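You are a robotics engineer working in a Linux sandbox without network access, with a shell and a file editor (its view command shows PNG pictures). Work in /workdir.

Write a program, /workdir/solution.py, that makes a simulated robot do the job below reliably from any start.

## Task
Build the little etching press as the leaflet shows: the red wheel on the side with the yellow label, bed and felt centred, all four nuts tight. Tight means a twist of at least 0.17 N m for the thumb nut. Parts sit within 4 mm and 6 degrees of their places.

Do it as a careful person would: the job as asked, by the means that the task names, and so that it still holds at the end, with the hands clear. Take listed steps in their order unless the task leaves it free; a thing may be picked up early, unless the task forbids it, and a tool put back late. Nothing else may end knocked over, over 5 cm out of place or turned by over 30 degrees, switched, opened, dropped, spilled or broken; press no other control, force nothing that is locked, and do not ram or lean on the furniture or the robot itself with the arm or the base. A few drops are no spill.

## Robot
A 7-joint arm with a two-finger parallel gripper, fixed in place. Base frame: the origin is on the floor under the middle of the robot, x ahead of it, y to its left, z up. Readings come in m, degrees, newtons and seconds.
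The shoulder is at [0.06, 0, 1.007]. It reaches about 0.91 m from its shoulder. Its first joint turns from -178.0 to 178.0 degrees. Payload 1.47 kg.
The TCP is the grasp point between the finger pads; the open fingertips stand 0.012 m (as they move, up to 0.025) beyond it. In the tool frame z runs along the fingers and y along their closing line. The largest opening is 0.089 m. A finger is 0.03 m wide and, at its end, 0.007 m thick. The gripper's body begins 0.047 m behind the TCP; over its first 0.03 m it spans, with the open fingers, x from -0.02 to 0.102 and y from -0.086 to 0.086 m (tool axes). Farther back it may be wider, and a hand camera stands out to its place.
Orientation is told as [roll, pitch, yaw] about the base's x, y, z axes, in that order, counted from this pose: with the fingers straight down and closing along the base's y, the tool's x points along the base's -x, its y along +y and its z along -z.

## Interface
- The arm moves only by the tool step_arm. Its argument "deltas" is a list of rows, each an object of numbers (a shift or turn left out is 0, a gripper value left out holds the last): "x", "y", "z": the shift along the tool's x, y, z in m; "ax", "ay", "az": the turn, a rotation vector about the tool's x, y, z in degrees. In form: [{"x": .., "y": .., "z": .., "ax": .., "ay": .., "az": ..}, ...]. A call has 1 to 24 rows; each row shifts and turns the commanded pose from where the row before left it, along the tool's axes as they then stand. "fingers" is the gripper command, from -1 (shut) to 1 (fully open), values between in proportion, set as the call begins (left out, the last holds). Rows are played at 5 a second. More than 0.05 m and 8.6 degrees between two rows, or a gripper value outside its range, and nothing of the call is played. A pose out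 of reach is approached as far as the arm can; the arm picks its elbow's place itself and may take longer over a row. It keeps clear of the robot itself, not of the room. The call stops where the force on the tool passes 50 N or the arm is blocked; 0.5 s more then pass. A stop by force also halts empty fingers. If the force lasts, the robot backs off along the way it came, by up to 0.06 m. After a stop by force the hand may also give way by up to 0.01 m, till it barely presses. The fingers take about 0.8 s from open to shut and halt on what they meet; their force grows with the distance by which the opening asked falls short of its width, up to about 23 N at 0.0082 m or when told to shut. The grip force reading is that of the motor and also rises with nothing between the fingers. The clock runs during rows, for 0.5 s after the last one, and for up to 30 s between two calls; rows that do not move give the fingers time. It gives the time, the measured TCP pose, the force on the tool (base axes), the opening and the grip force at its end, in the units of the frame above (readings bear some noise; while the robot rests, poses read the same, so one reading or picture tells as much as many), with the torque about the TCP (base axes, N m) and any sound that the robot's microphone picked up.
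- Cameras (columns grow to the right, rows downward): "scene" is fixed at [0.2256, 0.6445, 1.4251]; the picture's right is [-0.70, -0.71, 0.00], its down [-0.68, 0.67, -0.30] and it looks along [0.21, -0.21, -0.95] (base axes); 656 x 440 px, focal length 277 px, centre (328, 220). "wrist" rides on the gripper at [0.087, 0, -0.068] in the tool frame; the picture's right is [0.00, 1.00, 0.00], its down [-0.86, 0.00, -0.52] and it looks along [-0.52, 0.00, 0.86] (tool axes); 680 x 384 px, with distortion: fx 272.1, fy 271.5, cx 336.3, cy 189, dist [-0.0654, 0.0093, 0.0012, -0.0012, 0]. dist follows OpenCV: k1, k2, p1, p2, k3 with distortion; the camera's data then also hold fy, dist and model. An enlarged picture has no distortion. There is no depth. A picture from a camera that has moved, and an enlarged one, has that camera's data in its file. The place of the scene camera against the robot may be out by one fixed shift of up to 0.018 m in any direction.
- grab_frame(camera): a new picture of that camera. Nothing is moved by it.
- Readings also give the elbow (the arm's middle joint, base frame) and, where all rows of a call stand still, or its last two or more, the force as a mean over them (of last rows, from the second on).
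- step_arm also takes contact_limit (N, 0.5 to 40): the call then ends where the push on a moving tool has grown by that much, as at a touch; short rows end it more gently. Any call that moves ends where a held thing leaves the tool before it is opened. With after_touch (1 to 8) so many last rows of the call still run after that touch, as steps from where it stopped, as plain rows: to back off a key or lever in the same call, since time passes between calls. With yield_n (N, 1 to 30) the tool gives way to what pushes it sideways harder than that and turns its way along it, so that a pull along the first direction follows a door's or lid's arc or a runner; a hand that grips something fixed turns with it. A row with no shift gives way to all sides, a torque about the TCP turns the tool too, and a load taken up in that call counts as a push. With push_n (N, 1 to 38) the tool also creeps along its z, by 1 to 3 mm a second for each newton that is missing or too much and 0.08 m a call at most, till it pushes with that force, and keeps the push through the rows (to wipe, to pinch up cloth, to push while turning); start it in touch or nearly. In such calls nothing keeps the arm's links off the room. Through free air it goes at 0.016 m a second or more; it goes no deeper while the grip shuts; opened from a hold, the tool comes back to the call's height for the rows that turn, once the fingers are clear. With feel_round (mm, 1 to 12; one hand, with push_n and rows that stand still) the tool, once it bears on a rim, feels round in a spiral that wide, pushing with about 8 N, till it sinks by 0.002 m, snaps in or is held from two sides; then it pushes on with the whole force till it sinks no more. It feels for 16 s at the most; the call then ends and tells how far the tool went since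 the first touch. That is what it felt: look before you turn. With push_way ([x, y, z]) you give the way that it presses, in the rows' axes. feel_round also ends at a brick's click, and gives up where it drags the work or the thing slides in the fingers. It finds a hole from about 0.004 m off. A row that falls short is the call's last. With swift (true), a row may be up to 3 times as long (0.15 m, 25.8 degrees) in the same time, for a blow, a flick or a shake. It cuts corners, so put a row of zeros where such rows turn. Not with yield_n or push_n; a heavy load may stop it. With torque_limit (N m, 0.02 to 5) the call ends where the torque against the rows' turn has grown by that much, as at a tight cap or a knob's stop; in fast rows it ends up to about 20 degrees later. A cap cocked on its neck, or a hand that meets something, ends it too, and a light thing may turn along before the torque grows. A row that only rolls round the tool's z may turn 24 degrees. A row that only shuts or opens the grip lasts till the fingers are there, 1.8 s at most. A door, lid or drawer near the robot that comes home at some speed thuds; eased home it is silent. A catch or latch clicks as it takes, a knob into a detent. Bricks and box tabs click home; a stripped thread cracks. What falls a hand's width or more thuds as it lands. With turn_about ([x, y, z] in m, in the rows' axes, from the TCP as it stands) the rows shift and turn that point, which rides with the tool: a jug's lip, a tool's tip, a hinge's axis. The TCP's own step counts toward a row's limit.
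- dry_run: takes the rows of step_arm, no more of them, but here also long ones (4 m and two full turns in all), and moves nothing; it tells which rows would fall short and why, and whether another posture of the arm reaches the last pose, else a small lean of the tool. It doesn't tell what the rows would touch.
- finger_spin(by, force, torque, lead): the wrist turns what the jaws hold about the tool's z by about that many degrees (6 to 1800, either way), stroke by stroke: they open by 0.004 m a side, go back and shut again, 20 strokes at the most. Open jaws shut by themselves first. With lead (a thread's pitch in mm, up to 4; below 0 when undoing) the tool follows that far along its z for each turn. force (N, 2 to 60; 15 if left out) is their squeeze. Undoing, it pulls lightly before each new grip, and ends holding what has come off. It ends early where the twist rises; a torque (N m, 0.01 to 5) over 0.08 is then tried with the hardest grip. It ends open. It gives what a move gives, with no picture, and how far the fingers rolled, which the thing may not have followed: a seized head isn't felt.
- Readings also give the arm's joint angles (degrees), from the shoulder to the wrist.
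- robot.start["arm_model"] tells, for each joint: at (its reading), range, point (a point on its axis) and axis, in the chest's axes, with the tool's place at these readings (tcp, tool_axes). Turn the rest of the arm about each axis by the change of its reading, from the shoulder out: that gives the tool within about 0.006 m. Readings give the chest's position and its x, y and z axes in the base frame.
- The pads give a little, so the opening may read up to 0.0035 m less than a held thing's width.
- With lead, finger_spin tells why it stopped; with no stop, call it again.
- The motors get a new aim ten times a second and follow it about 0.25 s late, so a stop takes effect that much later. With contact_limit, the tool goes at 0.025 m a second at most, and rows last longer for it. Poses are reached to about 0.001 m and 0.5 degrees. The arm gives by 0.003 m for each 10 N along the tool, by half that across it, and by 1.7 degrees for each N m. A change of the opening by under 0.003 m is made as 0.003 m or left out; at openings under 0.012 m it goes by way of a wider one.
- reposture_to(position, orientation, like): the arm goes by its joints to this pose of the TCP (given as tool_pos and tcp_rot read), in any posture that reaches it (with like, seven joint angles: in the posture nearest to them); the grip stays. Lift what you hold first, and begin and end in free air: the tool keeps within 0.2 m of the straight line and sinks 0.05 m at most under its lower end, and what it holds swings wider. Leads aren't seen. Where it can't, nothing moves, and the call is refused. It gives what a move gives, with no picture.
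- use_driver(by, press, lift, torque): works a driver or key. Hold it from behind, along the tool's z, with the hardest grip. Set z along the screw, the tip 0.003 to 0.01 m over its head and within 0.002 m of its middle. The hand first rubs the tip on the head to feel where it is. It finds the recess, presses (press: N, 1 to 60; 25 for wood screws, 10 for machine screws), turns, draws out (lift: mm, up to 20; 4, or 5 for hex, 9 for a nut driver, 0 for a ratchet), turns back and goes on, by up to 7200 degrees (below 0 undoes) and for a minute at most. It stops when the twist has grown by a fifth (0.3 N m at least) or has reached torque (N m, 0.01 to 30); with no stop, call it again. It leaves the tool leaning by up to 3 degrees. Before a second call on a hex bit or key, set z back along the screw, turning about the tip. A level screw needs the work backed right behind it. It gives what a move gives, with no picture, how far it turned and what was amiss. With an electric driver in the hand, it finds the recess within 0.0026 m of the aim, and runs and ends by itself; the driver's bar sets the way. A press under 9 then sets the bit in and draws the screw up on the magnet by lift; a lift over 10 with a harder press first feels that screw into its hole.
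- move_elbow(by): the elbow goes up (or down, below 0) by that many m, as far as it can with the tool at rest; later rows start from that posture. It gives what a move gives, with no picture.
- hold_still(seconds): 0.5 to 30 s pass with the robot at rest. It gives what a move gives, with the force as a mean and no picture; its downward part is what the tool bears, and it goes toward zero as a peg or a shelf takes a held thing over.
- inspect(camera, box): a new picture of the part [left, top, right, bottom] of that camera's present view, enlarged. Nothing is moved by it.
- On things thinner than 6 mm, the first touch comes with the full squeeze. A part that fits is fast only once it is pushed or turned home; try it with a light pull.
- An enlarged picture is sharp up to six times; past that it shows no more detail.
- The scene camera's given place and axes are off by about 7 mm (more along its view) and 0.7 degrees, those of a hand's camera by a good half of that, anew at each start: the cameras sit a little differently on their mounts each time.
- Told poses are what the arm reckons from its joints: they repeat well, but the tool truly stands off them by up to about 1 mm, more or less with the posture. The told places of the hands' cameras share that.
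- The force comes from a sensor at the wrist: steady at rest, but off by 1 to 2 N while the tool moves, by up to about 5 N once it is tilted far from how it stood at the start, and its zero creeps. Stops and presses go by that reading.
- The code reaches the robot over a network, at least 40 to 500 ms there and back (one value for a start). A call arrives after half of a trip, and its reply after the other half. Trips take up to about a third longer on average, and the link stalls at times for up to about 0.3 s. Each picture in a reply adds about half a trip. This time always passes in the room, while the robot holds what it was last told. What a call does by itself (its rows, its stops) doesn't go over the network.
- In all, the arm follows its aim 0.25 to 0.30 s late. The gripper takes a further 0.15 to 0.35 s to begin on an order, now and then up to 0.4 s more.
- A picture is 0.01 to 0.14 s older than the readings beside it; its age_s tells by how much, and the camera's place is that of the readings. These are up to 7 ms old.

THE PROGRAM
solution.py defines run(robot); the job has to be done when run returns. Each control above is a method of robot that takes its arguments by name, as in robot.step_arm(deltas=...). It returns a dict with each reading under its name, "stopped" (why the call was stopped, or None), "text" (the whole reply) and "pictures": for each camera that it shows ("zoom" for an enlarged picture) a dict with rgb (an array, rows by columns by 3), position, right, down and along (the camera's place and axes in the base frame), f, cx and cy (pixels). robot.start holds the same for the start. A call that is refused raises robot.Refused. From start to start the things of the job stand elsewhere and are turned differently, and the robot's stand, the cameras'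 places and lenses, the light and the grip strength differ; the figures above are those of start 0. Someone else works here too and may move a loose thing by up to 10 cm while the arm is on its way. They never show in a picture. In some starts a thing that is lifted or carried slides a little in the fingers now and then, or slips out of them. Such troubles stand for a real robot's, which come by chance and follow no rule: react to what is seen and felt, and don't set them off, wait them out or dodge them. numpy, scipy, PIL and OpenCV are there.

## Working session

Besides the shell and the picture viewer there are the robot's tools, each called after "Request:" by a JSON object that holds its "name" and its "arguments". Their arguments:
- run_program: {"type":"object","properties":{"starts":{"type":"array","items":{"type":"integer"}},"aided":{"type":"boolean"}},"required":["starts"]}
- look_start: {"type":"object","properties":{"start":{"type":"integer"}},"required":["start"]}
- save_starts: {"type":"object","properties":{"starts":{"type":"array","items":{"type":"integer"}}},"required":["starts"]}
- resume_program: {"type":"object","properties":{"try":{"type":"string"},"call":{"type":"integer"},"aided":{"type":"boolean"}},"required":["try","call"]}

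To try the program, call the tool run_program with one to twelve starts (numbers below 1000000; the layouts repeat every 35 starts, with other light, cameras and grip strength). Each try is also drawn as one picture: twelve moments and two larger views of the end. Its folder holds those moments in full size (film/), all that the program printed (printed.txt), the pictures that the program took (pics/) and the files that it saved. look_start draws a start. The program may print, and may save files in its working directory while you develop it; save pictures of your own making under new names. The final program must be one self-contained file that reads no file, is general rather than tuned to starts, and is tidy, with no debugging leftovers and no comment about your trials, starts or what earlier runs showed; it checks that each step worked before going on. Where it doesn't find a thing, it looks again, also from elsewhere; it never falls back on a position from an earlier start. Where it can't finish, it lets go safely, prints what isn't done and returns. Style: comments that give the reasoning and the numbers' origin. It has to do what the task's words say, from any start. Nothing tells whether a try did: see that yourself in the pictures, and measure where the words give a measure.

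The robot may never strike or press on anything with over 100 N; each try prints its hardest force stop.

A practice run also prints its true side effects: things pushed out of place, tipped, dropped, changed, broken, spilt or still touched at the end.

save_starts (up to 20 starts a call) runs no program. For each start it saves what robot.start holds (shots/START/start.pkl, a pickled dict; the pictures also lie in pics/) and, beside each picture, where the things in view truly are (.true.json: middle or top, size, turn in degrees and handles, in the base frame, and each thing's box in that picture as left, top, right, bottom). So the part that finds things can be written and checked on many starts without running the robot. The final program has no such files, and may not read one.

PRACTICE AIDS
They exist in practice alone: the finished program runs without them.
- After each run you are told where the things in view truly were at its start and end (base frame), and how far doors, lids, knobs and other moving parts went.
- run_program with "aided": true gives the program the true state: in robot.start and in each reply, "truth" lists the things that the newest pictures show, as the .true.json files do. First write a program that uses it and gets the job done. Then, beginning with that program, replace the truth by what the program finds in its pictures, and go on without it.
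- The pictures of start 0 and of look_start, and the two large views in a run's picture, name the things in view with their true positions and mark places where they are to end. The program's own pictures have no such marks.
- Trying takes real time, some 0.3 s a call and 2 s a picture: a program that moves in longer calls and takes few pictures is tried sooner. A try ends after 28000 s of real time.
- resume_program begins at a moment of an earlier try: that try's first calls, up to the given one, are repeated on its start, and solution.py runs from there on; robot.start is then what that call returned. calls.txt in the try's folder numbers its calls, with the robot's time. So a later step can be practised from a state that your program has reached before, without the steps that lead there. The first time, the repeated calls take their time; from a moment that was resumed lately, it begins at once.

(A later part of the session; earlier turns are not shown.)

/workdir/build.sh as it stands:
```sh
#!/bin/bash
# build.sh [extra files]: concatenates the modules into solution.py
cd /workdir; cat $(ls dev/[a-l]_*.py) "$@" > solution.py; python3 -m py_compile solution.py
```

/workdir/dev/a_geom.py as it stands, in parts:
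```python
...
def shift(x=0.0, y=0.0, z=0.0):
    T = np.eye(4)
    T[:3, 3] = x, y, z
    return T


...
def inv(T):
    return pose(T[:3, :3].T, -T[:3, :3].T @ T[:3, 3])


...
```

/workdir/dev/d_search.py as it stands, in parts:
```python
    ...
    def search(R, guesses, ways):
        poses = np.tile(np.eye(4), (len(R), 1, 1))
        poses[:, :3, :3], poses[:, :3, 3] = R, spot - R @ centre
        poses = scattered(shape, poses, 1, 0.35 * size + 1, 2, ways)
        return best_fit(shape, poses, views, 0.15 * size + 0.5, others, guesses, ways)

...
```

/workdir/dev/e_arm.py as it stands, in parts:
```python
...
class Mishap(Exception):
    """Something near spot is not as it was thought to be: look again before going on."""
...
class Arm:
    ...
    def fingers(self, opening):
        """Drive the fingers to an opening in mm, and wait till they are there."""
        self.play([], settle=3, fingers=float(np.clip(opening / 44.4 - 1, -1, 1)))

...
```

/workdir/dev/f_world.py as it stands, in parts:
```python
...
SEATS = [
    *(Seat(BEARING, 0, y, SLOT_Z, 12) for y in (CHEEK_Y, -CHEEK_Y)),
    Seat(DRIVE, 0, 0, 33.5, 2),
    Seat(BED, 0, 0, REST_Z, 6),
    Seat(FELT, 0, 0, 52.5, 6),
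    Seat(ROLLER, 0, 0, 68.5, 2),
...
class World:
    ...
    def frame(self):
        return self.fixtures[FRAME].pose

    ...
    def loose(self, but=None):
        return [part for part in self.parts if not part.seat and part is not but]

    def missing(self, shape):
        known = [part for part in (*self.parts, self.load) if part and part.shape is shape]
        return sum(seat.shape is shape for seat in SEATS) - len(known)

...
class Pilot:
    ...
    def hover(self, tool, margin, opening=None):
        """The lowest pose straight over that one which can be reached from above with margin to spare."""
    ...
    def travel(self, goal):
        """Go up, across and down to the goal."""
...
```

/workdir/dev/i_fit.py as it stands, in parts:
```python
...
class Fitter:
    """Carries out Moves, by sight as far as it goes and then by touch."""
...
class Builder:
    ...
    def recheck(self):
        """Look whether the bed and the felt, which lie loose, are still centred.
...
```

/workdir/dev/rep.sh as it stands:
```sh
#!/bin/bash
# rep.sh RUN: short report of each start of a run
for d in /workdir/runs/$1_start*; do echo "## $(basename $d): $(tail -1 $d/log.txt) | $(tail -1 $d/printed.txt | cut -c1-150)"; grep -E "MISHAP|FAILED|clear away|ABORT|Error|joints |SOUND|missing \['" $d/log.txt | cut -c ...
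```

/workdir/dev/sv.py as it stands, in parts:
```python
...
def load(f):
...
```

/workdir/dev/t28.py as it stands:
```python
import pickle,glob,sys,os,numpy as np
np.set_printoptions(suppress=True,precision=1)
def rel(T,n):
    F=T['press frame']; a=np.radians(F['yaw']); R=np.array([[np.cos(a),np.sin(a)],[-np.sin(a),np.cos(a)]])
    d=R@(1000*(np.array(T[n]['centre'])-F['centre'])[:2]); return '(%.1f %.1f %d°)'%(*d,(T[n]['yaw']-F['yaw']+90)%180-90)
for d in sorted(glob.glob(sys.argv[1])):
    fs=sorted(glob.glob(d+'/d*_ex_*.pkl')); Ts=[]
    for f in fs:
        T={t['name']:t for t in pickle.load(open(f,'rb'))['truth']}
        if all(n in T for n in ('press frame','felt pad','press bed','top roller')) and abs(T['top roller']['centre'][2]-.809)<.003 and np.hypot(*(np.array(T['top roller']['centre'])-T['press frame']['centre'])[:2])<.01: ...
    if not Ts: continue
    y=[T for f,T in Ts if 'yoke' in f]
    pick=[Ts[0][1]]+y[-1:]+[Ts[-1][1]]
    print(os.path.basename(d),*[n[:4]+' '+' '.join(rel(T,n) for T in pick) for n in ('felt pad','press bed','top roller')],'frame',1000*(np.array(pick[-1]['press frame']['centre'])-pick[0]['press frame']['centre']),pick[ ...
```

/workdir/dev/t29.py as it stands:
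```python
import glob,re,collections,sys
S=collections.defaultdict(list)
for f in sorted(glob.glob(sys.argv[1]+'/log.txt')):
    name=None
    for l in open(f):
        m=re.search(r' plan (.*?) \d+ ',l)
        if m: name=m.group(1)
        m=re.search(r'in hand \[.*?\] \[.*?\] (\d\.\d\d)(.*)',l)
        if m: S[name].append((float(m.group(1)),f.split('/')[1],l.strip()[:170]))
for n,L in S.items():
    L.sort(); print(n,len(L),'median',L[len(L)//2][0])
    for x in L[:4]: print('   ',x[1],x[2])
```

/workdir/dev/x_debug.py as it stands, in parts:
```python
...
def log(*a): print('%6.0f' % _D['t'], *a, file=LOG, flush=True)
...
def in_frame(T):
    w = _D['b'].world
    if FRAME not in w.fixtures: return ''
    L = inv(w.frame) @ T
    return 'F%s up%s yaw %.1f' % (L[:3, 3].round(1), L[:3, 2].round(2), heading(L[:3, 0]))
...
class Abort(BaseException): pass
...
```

```bash
cd /workdir && cat > dev/t32.py <<'EOF'
import glob,re,collections,sys
rows=[]
for f in sorted(glob.glob(sys.argv[1]+'/log.txt')):
    cur=None; last=None
    for l in open(f):
        m=re.search(r' plan (.*?) (\d+) c([\d.]+) w(\d+) tip(\[.*?\]) lean (\S+) (\d+) lift (\d+)',l)
        if m and m.group(6)!='False': last=m
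        if '  grip ' in l and last:
            cur=dict(name=last.group(1),cost=float(last.group(3)),d=last.group(0),f=f.split('/')[1],out='ok'); rows.append(cur)
        if 'MISHAP in grip' in l and last: rows.append(dict(name=last.group(1),cost=float(last.group(3)),d=last.group(0),f=f.split('/')[1],out=l.split(':')[1].strip())); cur=None
        if cur and ('slipped' in l or 'FAILED' in l or 'caught' in l) and cur['out']=='ok': cur['out']='slip' if 'slipped' in l else 'failed' if 'FAILED' in l else 'caught'
for lo,hi in ((0,3),(3,4.5),(4.5,6),(6,7.5),(7.5,9),(9,99)):
    R=[r for r in rows if lo<=r['cost']<hi]; print(lo,hi,len(R),dict(collections.Counter(r['out'][:22] for r in R)))
for r in rows:
    if r['cost']>=7.5 and r['name']!='bed' or r['out'] not in ('ok','slip'): print(r['f'],r['d'],r['out'])
print(collections.Counter((r['name'],r['out']) for r in rows if r['out']=='slip'),collections.Counter(r['name'] for r in rows))
EOF
python3 dev/t32.py 'runs/0[12][046789]_start*'
```

```text
0 3 407 {'ok': 383, 'slip': 15, 'the jaws did not get t': 2, 'the fingers met someth': 4, 'the thumb nut has been': 2, 'the bearing has been m': 1}
3 4.5 100 {'ok': 90, 'slip': 6, 'the jaws did not get t': 4}
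4.5 6 24 {'ok': 22, 'the fingers met someth': 1, 'failed': 1}
6 7.5 68 {'ok': 63, 'the fingers met someth': 2, 'failed': 3}
7.5 9 13 {'ok': 12, 'the fingers met someth': 1}
9 99 20 {'ok': 14, 'the fingers met someth': 4, 'the jaws did not get t': 1, 'slip': 1}
014_start6  plan pressure block 2 c2.1 w17 tip[0.  0.  6.8] lean 0 0 lift 1 the jaws did not get the pressure block
014_start6  plan thumb nut 60 c7.6 w25 tip[-4.2  0.  19.9] lean 17 60 lift 0 ok
014_start9  plan drive roller 24 c2.6 w26 tip[ 0.   0.5 -4.7] lean 8 7 lift 0 the fingers met something beside the drive roller
014_start9  plan drive roller 24 c2.3 w26 tip[ 0.  -0.1 -6.5] lean 3 0 lift 0 the fingers met something beside the drive roller
014_start9  plan drive roller 24 c2.2 w26 tip[ 0.  -0.1 -6.5] lean 4 0 lift 0 the fingers met something beside the drive roller
014_start9  plan drive roller 24 c2.2 w26 tip[ 0.  -0.1 -6.5] lean 4 0 lift 0 the fingers met something beside the drive roller
016_start16  plan bearing 2 c8.8 w17 tip[ 0.7  0.  17.1] lean 43 60 lift 2 ok
016_start18  plan felt 4 c10.1 w52 tip[-52.5   0.   -0.5] lean 1 0 lift 6 ok
016_start4  plan bearing 2 c3.9 w17 tip[-0.   0.   8.3] lean 0 0 lift 12 the jaws did not get the bearing
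016_start8  plan thumb nut 60 c5.4 w25 tip[ 4.   0.  11.4] lean 23 45 lift 4 the fingers met something beside the thumb nut
016_start8  plan thumb nut 60 c6.4 w25 tip[-2.2  0.   3. ] lean 33 38 lift 4 the fingers met something beside the thumb nut
016_start8  plan thumb nut 60 c7.4 w25 tip[ 4.9  0.  13.7] lean 23 45 lift 2 the fingers met something beside the thumb nut
016_start8  plan thumb nut 60 c8.3 w25 tip[-2.2  0.   3. ] lean 33 38 lift 4 the fingers met something beside the thumb nut
016_start8  plan thumb nut 60 c9.5 w25 tip[ 4.   0.  11.4] lean 23 45 lift 4 the fingers met something beside the thumb nut
016_start8  plan thumb nut 60 c10.3 w25 tip[-2.2  0.   3. ] lean 33 38 lift 4 the fingers met something beside the thumb nut
016_start8  plan thumb nut 60 c11.1 w25 tip[-5.   0.   1.7] lean 33 38 lift 4 the fingers met something beside the thumb nut
016_start8  plan thumb nut 60 c11.5 w25 tip[ 4.   0.  11.4] lean 23 45 lift 4 the fingers met something beside the thumb nut
016_start9  plan felt 4 c10.4 w52 tip[43.9  0.   6.5] lean 3 60 lift 6 ok
017_start1  plan thumb nut 24 c1.7 w25 tip[0. 0. 5.] lean 0 0 lift 0 the thumb nut has been moved
017_start10  plan thumb nut 24 c2.8 w25 tip[0. 0. 5.] lean 0 0 lift 0 the thumb nut has been moved
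017_start19  plan felt 4 c12.2 w52 tip[57.5  0.   0.2] lean 0 0 lift 1 the jaws did not get the felt
017_start19  plan felt 4 c12.7 w52 tip[-57.5   0.    0.2] lean 0 0 lift 1 ok
017_start3  plan bearing 2 c3.9 w17 tip[-0.   0.   8.3] lean 0 0 lift 12 the jaws did not get the bearing
017_start8  plan thumb nut 60 c12.8 w25 tip[-1.7  0.   5.6] lean 27 45 lift 4 ok
019_start35  plan felt 4 c6.8 w52 tip[52.3  0.   6. ] lean 7 7 lift 5 failed
019_start41  plan felt 4 c6.1 w52 tip[57.5  0.  -4.9] lean 0 0 lift 6 failed
019_start44  plan felt 4 c11.1 w52 tip[-45.1   0.   -4.4] lean 3 59 lift 6 ok
019_start48  plan pressure block 60 c4.8 w24 tip[ 0.  -1.8  9. ] lean 30 37 lift 0 failed
019_start49  plan pressure block 2 c2.1 w17 tip[-0.   0.   8.3] lean 0 0 lift 0 the jaws did not get the pressure block
019_start54  plan bearing 2 c3.9 w17 tip[-0.   0.   8.3] lean 0 0 lift 12 the jaws did not get the bearing
020_start35  plan felt 4 c6.7 w52 tip[52.2  0.  -4.6] lean 7 7 lift 6 failed
020_start41  plan bearing 240 c1.8 w16 tip[ 5.  -2.2  8. ] lean 0 0 lift 0 the bearing has been moved
020_start42  plan bearing 2 c4.0 w17 tip[2.5 0.  8.3] lean 0 0 lift 12 the jaws did not get the bearing
020_start44  plan felt 4 c11.2 w52 tip[-43.9   0.   -3.7] lean 3 59 lift 6 ok
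020_start51  plan bearing 2 c9.1 w17 tip[ 0.6  0.  16.3] lean 43 59 lift 2 slip
020_start51  plan bearing 2 c10.8 w17 tip[2.1 0.  6.8] lean 30 59 lift 11 ok
Counter({('thumb nut', 'slip'): 7, ('bearing', 'slip'): 7, ('pressure block', 'slip'): 3, ('yoke bar', 'slip'): 3, ('top roller', 'slip'): 1, ('drive roller', 'slip'): 1}) Counter({'thumb nut': 199, 'bearing': 99, 'pressure block': 85, 'yoke bar': 72, 'top roller': 48, 'bed': 44, 'drive roller': 43, 'felt': 42})
```

```bash
cd /workdir && python3 dev/t28.py 'runs/020_start*'; python3 dev/t29.py 'runs/020_start*' | grep -A1 median | grep -v "^--" | cut -c1-120; grep -h "examine" runs/020*/log.txt | awk '{for(i=1;i<=NF;i++) if($i ~ /^0\.[0-9][0-9]$/){print $i, $3, $4; break}}' | sort -n | head -8
```

```text
020_start35 | felt (1.4 0.0 0°) (1.4 0.0 0°) (1.4 0.0 0°) | pres (0.0 0.0 0°) (0.0 0.0 0°) (0.0 0.0 0°) | top  (0.0 -1.4 0°) (0.0 -1.4 0°) (0.0 -1.4 0°) | frame | [0. 0. 0.] | 0.0
020_start37 | felt (0.9 -0.4 0°) (0.9 -0.4 0°) (0.9 -0.4 0°) | pres (2.2 0.1 0°) (2.2 0.1 0°) (1.8 -0.8 0°) | top  (-1.3 -0.5 0°) (-1.3 -0.5 0°) (-1.3 -0.5 0°) | frame | [0. 0. 0.] | 0.0
020_start40 | felt (0.0 0.0 1°) (0.0 0.0 1°) (-0.6 -0.8 1°) | pres (0.8 -0.6 0°) (0.8 -0.6 0°) (0.8 -0.6 0°) | top  (0.2 -2.8 0°) (0.0 0.0 0°) (0.0 0.0 0°) | frame | [0. 0. 0.] | 0.0
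020_start41 | felt (0.0 0.0 1°) (-0.7 0.7 1°) (-0.7 0.7 1°) | pres (0.7 -0.7 1°) (0.7 -0.7 1°) (1.4 -0.0 1°) | top  (0.7 0.7 0°) (0.7 0.7 0°) (0.7 0.7 0°) | frame | [0. 0. 0.] | 0.0
020_start42 | felt (0.7 0.7 0°) (0.0 0.0 0°) (0.0 0.0 0°) | pres (0.7 -0.7 0°) (0.7 -0.7 0°) (0.7 -0.7 0°) | top  (1.5 1.4 0°) (1.5 1.4 0°) (1.5 1.4 0°) | frame | [0. 0. 0.] | 0.0
020_start43 | felt (-1.4 -0.3 0°) (-1.4 -0.3 0°) (-1.4 -0.3 0°) | pres (-0.8 0.5 0°) (-0.8 0.5 0°) (-0.8 0.5 0°) | top  (-0.8 0.5 0°) (-0.8 0.5 0°) (-0.8 0.5 0°) | frame | [0. 0. 0.] | 0.0
020_start44 | felt (1.5 1.3 0°) (1.5 1.3 0°) (1.5 1.3 0°) | pres (0.8 0.7 0°) (0.8 0.7 0°) (0.8 0.7 0°) | top  (0.0 0.0 0°) (0.0 0.0 0°) (0.8 0.7 0°) | frame | [0. 0. 0.] | 0.0
020_start51 | felt (-0.1 -1.4 0°) (-0.7 -0.7 0°) (-1.5 -1.3 0°) | pres (0.0 0.0 0°) (0.0 0.0 0°) (0.0 0.0 0°) | top  (0.0 0.0 0°) (0.0 0.0 0°) (-0.7 -0.7 0°) | frame | [0. 0. 0.] | 0.0
bearing 20 median 0.74
    020_start51 273   in hand [-0.   -0.02 -0.57] [-0.08  0.45 -0.01] 0.59 err [ 0.5 -1.5 -0.9] true tilt 0 yaw 138.0 go
drive roller 10 median 0.69
    020_start43 312   in hand [-0.06  0.01 -0.82] [0.01 0.56 0.04] 0.66 err [ 1.7 -0.4  1.4] true tilt 0 yaw -148.0 goal
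bed 9 median 0.7
    020_start43 399   in hand [-0.02  0.02  0.15] [ 0.   -0.03 -0.02] 0.62 err [0.9 0.6 0.2] true tilt 1 yaw 32.0 goal [
top roller 10 median 0.75
    020_start35 554   in hand [0.07 0.03 0.7 ] [ 0.   -0.14  0.03] 0.55 err [-1.7 -1.  -0.5] true tilt 9 yaw -45.0 goal 
felt 10 median 0.75
    020_start44 548   in hand [-0.03 -0.11  0.95] [ 0.51  0.32 -0.02] 0.47 err [ 1.6 -0.5 -1.9] true tilt 180 yaw 139.0 
pressure block 16 median 0.71
    020_start35 865   in hand [-0.02  0.03 -0.5 ] [0.01 0.31 0.03] 0.52 err [-0.2  0.3 -0.3] true tilt 1 yaw -47.0 goal 
yoke bar 16 median 0.77
    020_start37 785   in hand [-0.02 -0.   -0.22] [-0.37  2.28  0.06] 0.68 err [ 0.3 -0.1  0.6] true tilt 0 yaw 24.0 goa
thumb nut 37 median 0.75
    020_start43 1422   in hand [ 0.   -0.   -0.18] [-0.03 -0.04  0.  ] 0.54 err [ 0.4 -0.3 -0.1] true tilt 0 yaw -3.0 go
0.47 drive roller
0.49 bearing 0.49
0.50 drive roller
0.51 top roller
0.52 drive roller
0.53 drive roller
0.54 felt 0.54
0.54 top roller
```

View /workdir/runs/020_start40/film.png

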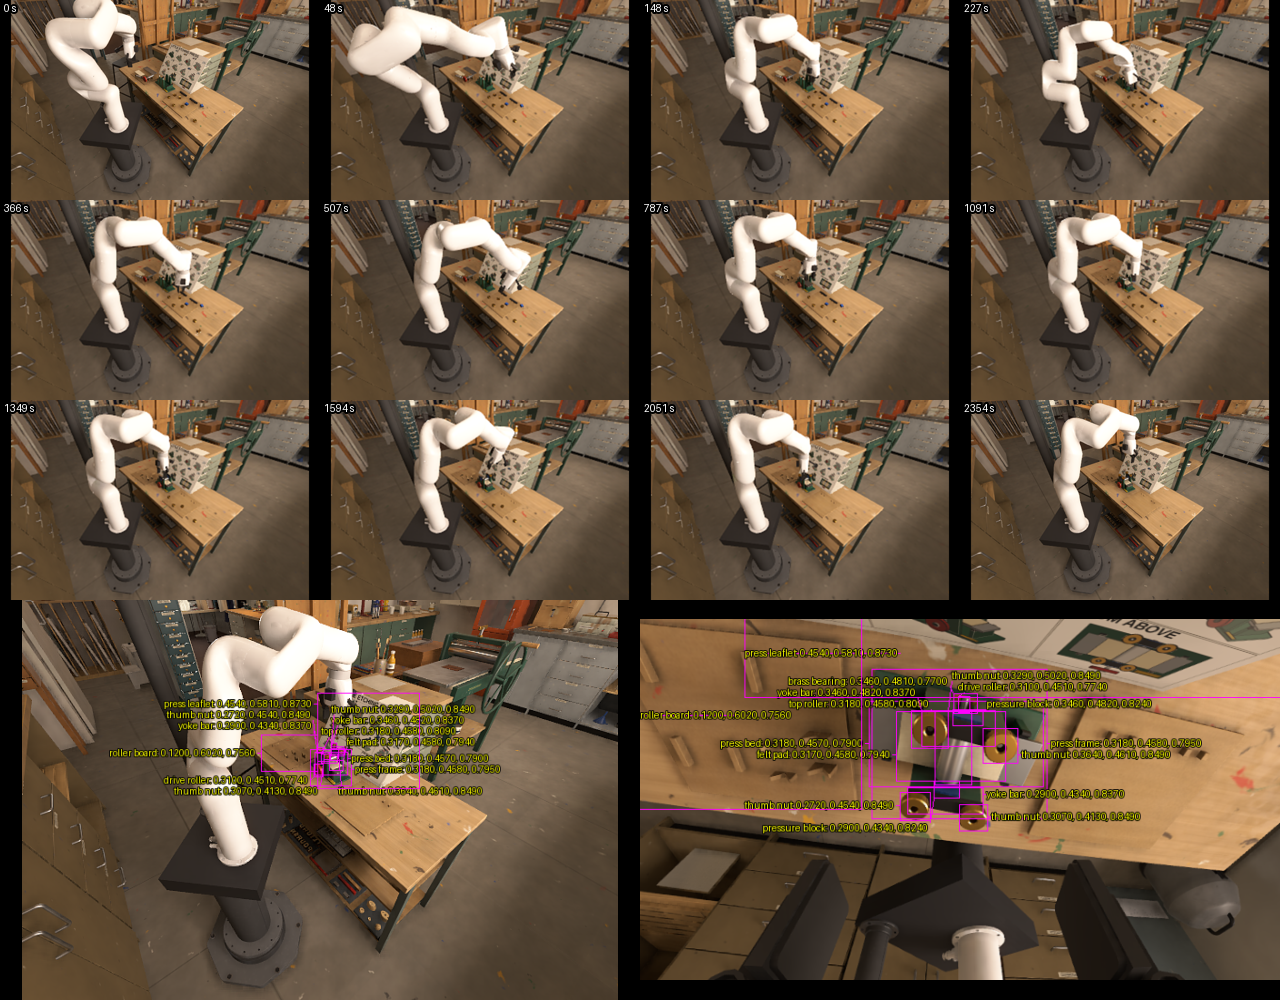

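```bash
cd /workdir && cat > dev/x_drop.py <<'EOF'


# ======================= FAULT INJECTION =======================
_place = Fitter.place
_F = dict(rng=None, done=set())
def _faulty(self, move, seat=None):
    if _F['rng'] is None:
        _F['rng'] = rng = np.random.default_rng(int(abs(self.world.frame[0, 3]) * 1000) + SALT)
        _F['drop'] = set(rng.choice(11, 3, replace=False)); _F['blind'] = int(rng.choice([2, 3, 4, 5, 8]))
    rng = _F['rng']
    k = SEATS.index(seat) if seat else None
    if k == _F['blind'] and ('b', k) not in _F['done']:
        _F['done'].add(('b', k)); log('  INJECT blind'); self.world.load.score = 0.1
        return False
    if k in _F['drop'] and k not in _F['done']:
        _F['done'].add(k); part = self.world.load
        d = rng.uniform(-25, 25, 2)
        self.pilot.travel(self.pilot.hover(shift(*d, 0) @ move.goal @ inv(part.pose), 12))
        log('  INJECT drop', part.shape.name, in_frame(self.arm.tool @ part.pose))
        self.arm.fingers(part.width + 8); self.world.load = None
        raise Mishap("injected slip", self.arm.tool[:3, 3])
    return _place(self, move, seat)
Fitter.place = _faulty
SALT = 0
_adv = Builder.advance
def _short(self, seat):
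    if SEATS.index(seat) > 10 and not any(p.tries for p in self.world.loose()) and not any(self.world.missing(s.shape) for s in SEATS):
        self.recheck(); log('CUT SHORT', self.faults); raise Abort()
    return _adv(self, seat)
Builder.advance = _short
EOF
sed -i 's/s.tries\[seat\] > 7 or _D.get(.fail., 0) > 3/s.tries[seat] > 11 or _D.get("fail", 0) > 5/' dev/x_debug.py; sed -i 's/MISHAP|FAILED/MISHAP|INJECT|CUT|FAILED/' dev/rep.sh; ./build.sh dev/x_debug.py dev/x_drop.py
```

```text
(no output)
```

Request:
{"name": "run_program", "arguments": {"starts": [36,38,39,45,46,47,50,53], "aided": true}}

```text
start 36: the program ran to its end; ended at 2068 s after 1000 calls; force stops 0; side effects: none; picture: runs/021_start36/film.png
truly, at the start (base frame, m): press frame middle [0.363, 0.502, 0.795], turned -46.0 degrees; drive roller middle [0.192, 0.544, 0.778], turned -48.0 degrees; press bed middle [0.183, 0.696, 0.76], turned -48.0 degrees; felt pad middle [0.071, 0.654, 0.758], turned -40.0 degrees; top roller middle [0.133, 0.618, 0.761], turned -42.0 degrees; brass bearing middle [0.419, 0.26, 0.756], turned -105.0 degrees; pressure block middle [0.456, 0.347, 0.756], turned -87.0 degrees; yoke bar middle [0.512, 0.375, 0.761], turned -45.0 degrees; brass bearing middle [0.518, 0.321, 0.756], turned 42.0 degrees; pressure block middle [0.675, 0.335, 0.748], turned 21.0 degrees; yoke bar middle [0.587, 0.3, 0.761], turned -45.0 degrees; thumb nut middle [0.399, 0.301, 0.755], turned -45.0 degrees; thumb nut middle [0.345, 0.336, 0.747], turned -151.0 degrees; thumb nut middle [0.48, 0.257, 0.755], turned -14.0 degrees; thumb nut middle [0.624, 0.217, 0.747], turned 77.0 degrees; fittings board middle [0.5, 0.288, 0.748], turned -45.0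 degrees
truly, at the end (base frame, m): press frame middle [0.363, 0.502, 0.795], turned -46.0 degrees; drive roller middle [0.356, 0.494, 0.774], turned -47.0 degrees; press bed middle [0.363, 0.502, 0.79], turned 133.0 degrees; felt pad middle [0.363, 0.503, 0.794], turned 133.0 degrees; top roller middle [0.364, 0.502, 0.809], turned 134.0 degrees; pressure block middle [0.39, 0.527, 0.824], turned 133.0 degrees; yoke bar middle [0.398, 0.548, 0.744], turned -40.0 degrees; brass bearing middle [0.39, 0.527, 0.77], turned 133.0 degrees; pressure block middle [0.337, 0.477, 0.824], turned -46.0 degrees; yoke bar middle [0.389, 0.527, 0.837], turned -47.0 degrees; thumb nut middle [0.399, 0.301, 0.755], turned -45.0 degrees; thumb nut middle [0.345, 0.336, 0.747], turned -151.0 degrees; thumb nut middle [0.48, 0.257, 0.755], turned -14.0 degrees; thumb nut middle [0.624, 0.217, 0.747], turned 77.0 degrees; press leaflet middle [0.457, 0.639, 0.873], turned -45.0 degrees; roller board middle [0.152, 0.627, 0.756], turned -48.0 degrees
Looking again: the felt had to be put down by touch.
Looking again: injected slip.
Looking again: a top roller is missing.
Looking again: injected slip.
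Looking again: no way was found to take the yoke bar.
Looking again: no way was found to take the yoke bar.
Looking again: no way was found to take the yoke bar.
Looking again: no way was found to take the yoke bar.
Looking again: what was taken for the yoke bar may be something else.
Looking again: a yoke bar is missing.
Looking again: no way was found to take the yoke bar.
Looking again: no way was found to take the yoke bar.
Looking again: no way was found to take the yoke bar.
Looking again: no way was found to take the yoke bar.
Looking again: what was taken for the yoke bar may be something else.
Looking again: a yoke bar is missing.
Looking again: a yoke bar is missing.
Looking again: no way was found to take the yoke bar.

start 38: the program ran to its end; ended at 2700 s after 957 calls; force stops 0; side effects: none; picture: runs/021_start38/film.png
truly, at the start (base frame, m): press frame middle [0.371, 0.424, 0.795], turned -50.0 degrees; drive roller middle [0.223, 0.4, 0.762], turned -153.0 degrees; press bed middle [0.182, 0.634, 0.76], turned -45.0 degrees; felt pad middle [0.093, 0.587, 0.758], turned -58.0 degrees; top roller middle [0.143, 0.58, 0.765], turned -157.0 degrees; brass bearing middle [0.455, 0.291, 0.756], turned 57.0 degrees; pressure block middle [0.52, 0.201, 0.756], turned -45.0 degrees; yoke bar middle [0.512, 0.304, 0.761], turned -45.0 degrees; brass bearing middle [0.481, 0.221, 0.756], turned 88.0 degrees; pressure block middle [0.615, 0.163, 0.752], turned 136.0 degrees; yoke bar middle [0.587, 0.229, 0.761], turned -45.0 degrees; thumb nut middle [0.365, 0.284, 0.747], turned -131.0 degrees; thumb nut middle [0.437, 0.192, 0.755], turned -45.0 degrees; thumb nut middle [0.475, 0.154, 0.755], turned -45.0 degrees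; thumb nut middle [0.554, 0.155, 0.755], turned -81.0 degrees; press leaflet middle [0.482, 0.56, 0.873], turned -44.0 degrees
truly, at the end (base frame, m): press frame middle [0.371, 0.424, 0.795], turned -51.0 degrees; drive roller middle [0.364, 0.418, 0.774], turned -51.0 degrees; press bed middle [0.371, 0.425, 0.79], turned -51.0 degrees; felt pad middle [0.371, 0.424, 0.794], turned -51.0 degrees; top roller middle [0.372, 0.425, 0.809], turned 130.0 degrees; brass bearing middle [0.4, 0.448, 0.77], turned 129.0 degrees; yoke bar middle [0.399, 0.447, 0.837], turned -50.0 degrees; brass bearing middle [0.343, 0.401, 0.77], turned 130.0 degrees; pressure block middle [0.342, 0.4, 0.824], turned -51.0 degrees; yoke bar middle [0.342, 0.401, 0.837], turned -51.0 degrees; thumb nut middle [0.383, 0.468, 0.849], turned -96.0 degrees; thumb nut middle [0.417, 0.427, 0.849], turned 16.0 degrees; thumb nut middle [0.326, 0.421, 0.849], turned 30.0 degrees; thumb nut middle [0.36, 0.379, 0.849], turned -11.0 degrees; press leaflet middle [0.482, 0.561, 0.873], turned -44.0 degrees; fittings board middle [0.5, 0.217, 0.748], turned -45.0 degrees
Looking again: the drive roller had to be put down by touch.
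Looking again: injected slip.
Looking again: the jaws did not get the bed.
Looking again: injected slip.
Looking again: a top roller is missing.
Looking again: the pressure block slipped from the jaws.
Looking again: injected slip.
Looking again: the fingers met something beside the thumb nut.
The press is built.

start 39: the program ran to its end; ended at 3661 s after 1582 calls; force stops 0; side effects: none; picture: runs/021_start39/film.png
truly, at the start (base frame, m): press frame middle [0.33, 0.449, 0.795], turned -51.0 degrees; drive roller middle [0.163, 0.491, 0.778], turned -44.0 degrees; press bed middle [0.146, 0.643, 0.76], turned -44.0 degrees; felt pad middle [0.051, 0.588, 0.758], turned -44.0 degrees; top roller middle [0.117, 0.524, 0.77], turned -44.0 degrees; brass bearing middle [0.439, 0.206, 0.756], turned -65.0 degrees; pressure block middle [0.579, 0.3, 0.753], turned 23.0 degrees; yoke bar middle [0.477, 0.339, 0.761], turned -45.0 degrees; brass bearing middle [0.469, 0.242, 0.756], turned -65.0 degrees; pressure block middle [0.525, 0.167, 0.756], turned 36.0 degrees; yoke bar middle [0.552, 0.264, 0.761], turned -45.0 degrees; thumb nut middle [0.364, 0.266, 0.755], turned -45.0 degrees; thumb nut middle [0.308, 0.287, 0.747], turned -158.0 degrees; thumb nut middle [0.401, 0.224, 0.755], turned -135.0 degrees; thumb nut middle [0.594, 0.154, 0.747], turned -25.0 degrees; roller board middle [0.119, 0.571, 0.756], turned -44.0 degrees
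truly, at the end (base frame, m): press frame middle [0.33, 0.449, 0.795], turned -51.0 degrees; drive roller middle [0.322, 0.442, 0.774], turned -51.0 degrees; press bed middle [0.33, 0.45, 0.79], turned -50.0 degrees; felt pad middle [0.329, 0.448, 0.794], turned 128.0 degrees; top roller middle [0.33, 0.45, 0.809], turned -51.0 degrees; pressure block middle [0.358, 0.473, 0.824], turned 129.0 degrees; yoke bar middle [0.358, 0.473, 0.837], turned -51.0 degrees; brass bearing middle [0.302, 0.426, 0.77], turned -51.0 degrees; pressure block middle [0.301, 0.426, 0.824], turned 129.0 degrees; yoke bar middle [0.301, 0.426, 0.837], turned -51.0 degrees; thumb nut middle [0.376, 0.452, 0.849], turned -7.0 degrees; thumb nut middle [0.416, 0.473, 0.751], turned 20.0 degrees; thumb nut middle [0.284, 0.447, 0.849], turned -87.0 degrees; thumb nut middle [0.318, 0.405, 0.849], turned -2.0 degrees; press leaflet middle [0.473, 0.566, 0.873], turned -44.0 degrees; roller board middle [0.119, 0.571, 0.756], turned -44.0 degrees
Looking again: the jaws did not get the bearing.
Looking again: the bed had to be put down by touch.
Looking again: injected slip.
Looking again: injected slip.
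Looking again: the yoke bar would not go in.
Looking again: the yoke bar would not go in.
Looking again: the yoke bar is not where it was.
Looking again: the yoke bar would not go in.
Looking again: the yoke bar would not go in.
Looking again: the yoke bar is not where it was.
Looking again: what was taken for the yoke bar may be something else.
Looking again: a yoke bar is missing.
Looking again: the yoke bar is not where it was.
Looking again: the yoke bar is not where it was.
Looking again: a yoke bar is missing.
Looking again: a yoke bar is missing.
Looking again: injected slip.
Looking again: no way was found to take the thumb nut.
Looking again: no way was found to take the thumb nut.
Looking again: no way was found to take the thumb nut.
Looking again: no way was found to take the thumb nut.
Looking again: what was taken for the thumb nut may be something else.
Looking again: a thumb nut is missing.

start 45: the program ran to its end; ended at 3016 s after 1226 calls; force stops 0; side effects: none; picture: runs/021_start45/film.png
truly, at the start (base frame, m): press frame middle [0.508, 0.19, 0.795], turned -93.0 degrees; drive roller middle [0.431, 0.348, 0.778], turned -87.0 degrees; press bed middle [0.52, 0.471, 0.76], turned -87.0 degrees; felt pad middle [0.414, 0.495, 0.758], turned -87.0 degrees; top roller middle [0.419, 0.403, 0.77], turned -87.0 degrees; brass bearing middle [0.433, -0.043, 0.756], turned 173.0 degrees; pressure block middle [0.574, -0.045, 0.748], turned -70.0 degrees; yoke bar middle [0.527, 0.003, 0.761], turned -90.0 degrees; brass bearing middle [0.485, -0.101, 0.756], turned -159.0 degrees; pressure block middle [0.512, -0.213, 0.748], turned 27.0 degrees; yoke bar middle [0.527, -0.103, 0.761], turned -90.0 degrees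; thumb nut middle [0.373, 0.067, 0.751], turned -35.0 degrees; thumb nut middle [0.395, -0.023, 0.755], turned -90.0 degrees; thumb nut middle [0.395, -0.077, 0.755], turned -90.0 degrees; thumb nut middle [0.428, -0.222, 0.747], turned 45.0 degrees; roller board middle [0.452, 0.437, 0.756], turned -87.0 degrees
truly, at the end (base frame, m): press frame middle [0.508, 0.19, 0.795], turned -93.0 degrees; drive roller middle [0.498, 0.19, 0.774], turned -93.0 degrees; press bed middle [0.508, 0.19, 0.79], turned -92.0 degrees; felt pad middle [0.507, 0.192, 0.794], turned 87.0 degrees; top roller middle [0.508, 0.189, 0.809], turned -93.0 degrees; brass bearing middle [0.545, 0.188, 0.77], turned -93.0 degrees; pressure block middle [0.471, 0.191, 0.824], turned 87.0 degrees; yoke bar middle [0.544, 0.187, 0.837], turned -93.0 degrees; pressure block middle [0.545, 0.188, 0.824], turned 87.0 degrees; yoke bar middle [0.471, 0.191, 0.837], turned 87.0 degrees; thumb nut middle [0.221, 0.06, 0.053], turned 7.0 degrees; thumb nut middle [0.544, 0.161, 0.849], turned 116.0 degrees; thumb nut middle [0.472, 0.218, 0.849], turned -139.0 degrees; thumb nut middle [0.47, 0.164, 0.849], turned 78.0 degrees; press leaflet middle [0.682, 0.19, 0.873], turned -90.0 degrees; fittings board middle [0.457, -0.05, 0.748], turned -90.0 degrees
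Looking again: the drive roller had to be put down by touch.
Looking again: injected slip.
Looking again: a felt is missing.
Looking again: the pressure block would not go in.
Looking again: injected slip.
Looking again: injected slip.
Looking again: a thumb nut is missing.
Looking again: a thumb nut is missing.
Looking again: a thumb nut is missing.
Looking again: a thumb nut is missing.
Looking again: a thumb nut is missing.
Looking again: a thumb nut is missing.
Looking again: a thumb nut is missing.
Looking again: a thumb nut is missing.
Looking again: a thumb nut is missing.
Looking again: a thumb nut is missing.
Looking again: a thumb nut is missing.

start 46: the program ran to its end; ended at 1778 s after 764 calls; force stops 0; side effects: ep upper on the floor; picture: runs/021_start46/film.png
truly, at the start (base frame, m): press frame middle [0.248, 0.385, 0.795], turned 124.0 degrees; drive roller middle [0.121, 0.476, 0.778], turned -47.0 degrees; press bed middle [0.11, 0.627, 0.76], turned -47.0 degrees; felt pad middle [0.013, 0.577, 0.758], turned -47.0 degrees; top roller middle [0.076, 0.51, 0.77], turned -47.0 degrees; brass bearing middle [0.353, 0.283, 0.756], turned -19.0 degrees; pressure block middle [0.45, 0.201, 0.756], turned -45.0 degrees; yoke bar middle [0.441, 0.304, 0.761], turned -45.0 degrees; brass bearing middle [0.421, 0.264, 0.756], turned -37.0 degrees; pressure block middle [0.458, 0.126, 0.756], turned 105.0 degrees; yoke bar middle [0.516, 0.229, 0.761], turned -45.0 degrees; thumb nut middle [0.322, 0.251, 0.755], turned 18.0 degrees; thumb nut middle [0.337, 0.191, 0.755], turned -180.0 degrees; thumb nut middle [0.417, 0.148, 0.755], turned 30.0 degrees; thumb nut middle [0.64, 0.199, 0.747], turned 65.0 degrees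; fittings board middle [0.429, 0.217, 0.748], turned -45.0 degrees
truly, at the end (base frame, m): press frame middle [0.248, 0.385, 0.795], turned 124.0 degrees; drive roller middle [0.256, 0.391, 0.774], turned 124.0 degrees; press bed middle [0.248, 0.386, 0.79], turned 125.0 degrees; felt pad middle [0.246, 0.387, 0.794], turned -56.0 degrees; brass bearing middle [0.217, 0.364, 0.77], turned 125.0 degrees; pressure block middle [0.45, 0.201, 0.756], turned -45.0 degrees; yoke bar middle [0.441, 0.304, 0.761], turned -45.0 degrees; brass bearing middle [0.279, 0.407, 0.77], turned -55.0 degrees; pressure block middle [0.458, 0.126, 0.756], turned 105.0 degrees; yoke bar middle [0.516, 0.229, 0.761], turned -45.0 degrees; thumb nut middle [0.322, 0.251, 0.755], turned 18.0 degrees; thumb nut middle [0.337, 0.191, 0.755], turned -180.0 degrees; thumb nut middle [0.417, 0.148, 0.755], turned 30.0 degrees; thumb nut middle [0.64, 0.199, 0.747], turned 65.0 degrees; press leaflet middle [0.429, 0.535, 0.873], turned -43.0 degrees; roller board middle [0.079, 0.557, 0.756], turned -47.0 degrees
Looking again: the bearing slipped from the jaws.
Looking again: the bed slipped from the jaws.
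Looking again: injected slip.
Looking again: the top roller had to be put down by touch.
Looking again: a top roller is missing.
Looking again: a top roller is missing.
Looking again: a top roller is missing.
Looking again: a top roller is missing.
Looking again: a top roller is missing.
Looking again: a top roller is missing.
Looking again: a top roller is missing.
Looking again: a top roller is missing.
Looking again: a top roller is missing.
Looking again: a top roller is missing.

start 47: the program ran to its end; ended at 1432 s after 709 calls; force stops 0; side effects: none; picture: runs/021_start47/film.png
truly, at the start (base frame, m): press frame middle [0.296, 0.428, 0.795], turned -4.0 degrees; drive roller middle [0.158, 0.512, 0.778], turned -43.0 degrees; press bed middle [0.139, 0.663, 0.76], turned -43.0 degrees; felt pad middle [0.045, 0.608, 0.758], turned -43.0 degrees; top roller middle [0.112, 0.545, 0.77], turned -43.0 degrees; brass bearing middle [0.421, 0.319, 0.756], turned -73.0 degrees; pressure block middle [0.485, 0.236, 0.756], turned -45.0 degrees; yoke bar middle [0.477, 0.339, 0.761], turned -45.0 degrees; brass bearing middle [0.448, 0.273, 0.756], turned -45.0 degrees; pressure block middle [0.639, 0.224, 0.748], turned 153.0 degrees; yoke bar middle [0.552, 0.264, 0.761], turned -45.0 degrees; thumb nut middle [0.364, 0.266, 0.755], turned -45.0 degrees; thumb nut middle [0.393, 0.213, 0.755], turned -52.0 degrees; thumb nut middle [0.44, 0.189, 0.755], turned -45.0 degrees; thumb nut middle [0.538, 0.119, 0.747], turned 123.0 degrees; roller board middle [0.112, 0.592, 0.756], turned -43.0 degrees
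truly, at the end (base frame, m): press frame middle [0.296, 0.428, 0.795], turned -4.0 degrees; drive roller middle [0.296, 0.416, 0.774], turned -4.0 degrees; press bed middle [0.298, 0.427, 0.79], turned 176.0 degrees; felt pad middle [0.297, 0.426, 0.794], turned 175.0 degrees; top roller middle [0.306, 0.423, 0.809], turned 116.0 degrees; brass bearing middle [0.294, 0.391, 0.77], turned -3.0 degrees; pressure block middle [0.485, 0.236, 0.756], turned -45.0 degrees; yoke bar middle [0.477, 0.339, 0.761], turned -45.0 degrees; brass bearing middle [0.299, 0.465, 0.77], turned 175.0 degrees; pressure block middle [0.639, 0.224, 0.748], turned 153.0 degrees; yoke bar middle [0.552, 0.264, 0.761], turned -45.0 degrees; thumb nut middle [0.364, 0.266, 0.755], turned -45.0 degrees; thumb nut middle [0.393, 0.213, 0.755], turned -52.0 degrees; thumb nut middle [0.44, 0.189, 0.755], turned -45.0 degrees; thumb nut middle [0.538, 0.119, 0.747], turned 123.0 degrees; fittings board middle [0.465, 0.252, 0.748], turned -45.0 degrees
Looking again: injected slip.
Looking again: the bearing slipped from the jaws.
Looking again: the bearing slipped from the jaws.
Looking again: injected slip.
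Looking again: a top roller is missing.
Looking again: a top roller is missing.
Looking again: a top roller is missing.
Looking again: a top roller is missing.
Looking again: a top roller is missing.
Looking again: a top roller is missing.
Looking again: a top roller is missing.
Looking again: a top roller is missing.
Looking again: a top roller is missing.
Looking again: a top roller is missing.

start 50: the program ran to its end; ended at 1569 s after 766 calls; force stops 0; side effects: none; picture: runs/021_start50/film.png
truly, at the start (base frame, m): press frame middle [0.303, 0.425, 0.795], turned -60.0 degrees; drive roller middle [0.167, 0.523, 0.778], turned -43.0 degrees; press bed middle [0.145, 0.673, 0.76], turned -43.0 degrees; felt pad middle [0.052, 0.616, 0.758], turned -43.0 degrees; top roller middle [0.058, 0.553, 0.761], turned -132.0 degrees; brass bearing middle [0.412, 0.31, 0.756], turned -45.0 degrees; pressure block middle [0.505, 0.256, 0.756], turned 152.0 degrees; yoke bar middle [0.477, 0.339, 0.761], turned -45.0 degrees; brass bearing middle [0.448, 0.273, 0.756], turned -45.0 degrees; pressure block middle [0.612, 0.181, 0.748], turned 61.0 degrees; yoke bar middle [0.552, 0.264, 0.761], turned -45.0 degrees; thumb nut middle [0.348, 0.267, 0.755], turned 164.0 degrees; thumb nut middle [0.402, 0.228, 0.755], turned -45.0 degrees; thumb nut middle [0.454, 0.206, 0.755], turned 140.0 degrees; thumb nut middle [0.516, 0.199, 0.755], turned 18.0 degrees; fittings board middle [0.465, 0.252, 0.748], turned -45.0 degrees
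truly, at the end (base frame, m): press frame middle [0.303, 0.425, 0.795], turned -60.0 degrees; drive roller middle [0.294, 0.42, 0.774], turned -60.0 degrees; press bed middle [0.303, 0.424, 0.79], turned -61.0 degrees; felt pad middle [0.302, 0.426, 0.794], turned 119.0 degrees; top roller middle [0.299, 0.423, 0.809], turned 119.0 degrees; brass bearing middle [0.335, 0.444, 0.77], turned 120.0 degrees; pressure block middle [0.505, 0.256, 0.756], turned 152.0 degrees; yoke bar middle [0.477, 0.339, 0.761], turned -45.0 degrees; yoke bar middle [0.552, 0.264, 0.761], turned -45.0 degrees; thumb nut middle [0.348, 0.267, 0.755], turned 164.0 degrees; thumb nut middle [0.402, 0.228, 0.755], turned -45.0 degrees; thumb nut middle [0.454, 0.206, 0.755], turned 140.0 degrees; thumb nut middle [0.516, 0.199, 0.755], turned 18.0 degrees; press leaflet middle [0.454, 0.581, 0.873], turned -45.0 degrees; fittings board middle [0.465, 0.252, 0.748], turned -45.0 degrees; roller board middle [0.12, 0.601, 0.756], turned -43.0 degrees
Looking again: the bearing slipped from the jaws.
Looking again: injected slip.
Looking again: the felt had to be put down by touch.
Looking again: no way was found to take the felt.
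Looking again: no way was found to take the felt.
Looking again: the top roller slipped from the jaws.
Looking again: a top roller is missing.
Looking again: a top roller is missing.
Looking again: a top roller is missing.
Looking again: a top roller is missing.
Looking again: a top roller is missing.
Looking again: a top roller is missing.
Looking again: a top roller is missing.
Looking again: a top roller is missing.
Looking again: a top roller is missing.

start 53: the program ran to its end; ended at 1015 s after 506 calls; force stops 0; side effects: none; picture: runs/021_start53/film.png
truly, at the start (base frame, m): press frame middle [0.21, 0.483, 0.795], turned -131.0 degrees; drive roller middle [0.119, 0.546, 0.778], turned -48.0 degrees; press bed middle [0.112, 0.698, 0.76], turned -48.0 degrees; felt pad middle [0.014, 0.65, 0.758], turned -48.0 degrees; top roller middle [0.009, 0.588, 0.761], turned 52.0 degrees; brass bearing middle [0.373, 0.368, 0.756], turned -139.0 degrees; pressure block middle [0.45, 0.272, 0.756], turned -45.0 degrees; yoke bar middle [0.441, 0.375, 0.761], turned -45.0 degrees; brass bearing middle [0.395, 0.317, 0.756], turned -139.0 degrees; pressure block middle [0.604, 0.324, 0.748], turned 116.0 degrees; yoke bar middle [0.516, 0.3, 0.761], turned -45.0 degrees; thumb nut middle [0.337, 0.31, 0.755], turned 100.0 degrees; thumb nut middle [0.366, 0.263, 0.755], turned -45.0 degrees; thumb nut middle [0.404, 0.225, 0.755], turned -45.0 degrees; thumb nut middle [0.538, 0.143, 0.747], turned 145.0 degrees; fittings board middle [0.429, 0.288, 0.748], turned -45.0 degrees
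truly, at the end (base frame, m): press frame middle [0.21, 0.483, 0.795], turned -131.0 degrees; drive roller middle [0.119, 0.546, 0.778], turned -48.0 degrees; press bed middle [0.112, 0.698, 0.76], turned -48.0 degrees; felt pad middle [0.014, 0.65, 0.758], turned -48.0 degrees; top roller middle [0.009, 0.588, 0.761], turned 52.0 degrees; brass bearing middle [0.407, 0.317, 0.756], turned -120.0 degrees; pressure block middle [0.45, 0.272, 0.756], turned -45.0 degrees; yoke bar middle [0.441, 0.375, 0.761], turned -45.0 degrees; brass bearing middle [0.238, 0.459, 0.77], turned -131.0 degrees; pressure block middle [0.604, 0.324, 0.748], turned 116.0 degrees; yoke bar middle [0.516, 0.3, 0.761], turned -45.0 degrees; thumb nut middle [0.337, 0.31, 0.755], turned 100.0 degrees; thumb nut middle [0.366, 0.263, 0.755], turned -45.0 degrees; thumb nut middle [0.404, 0.225, 0.755], turned -45.0 degrees; thumb nut middle [0.538, 0.143, 0.747], turned 145.0 degrees; press leaflet middle [0.418, 0.616, 0.873], turned -45.0 degrees
Looking again: injected slip.
Looking again: the fingers met something beside the bearing.
Looking again: the fingers met something beside the bearing.
Looking again: the fingers met something beside the bearing.
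Looking again: what was taken for the bearing may be something else.
Looking again: a bearing is missing.
Looking again: a bearing is missing.
Looking again: the bearing is not where it was.
Looking again: a bearing is missing.
Looking again: a bearing is missing.
Looking again: the bearing is not where it was.
Looking again: the bearing is not where it was.
Looking again: a bearing is missing.
```

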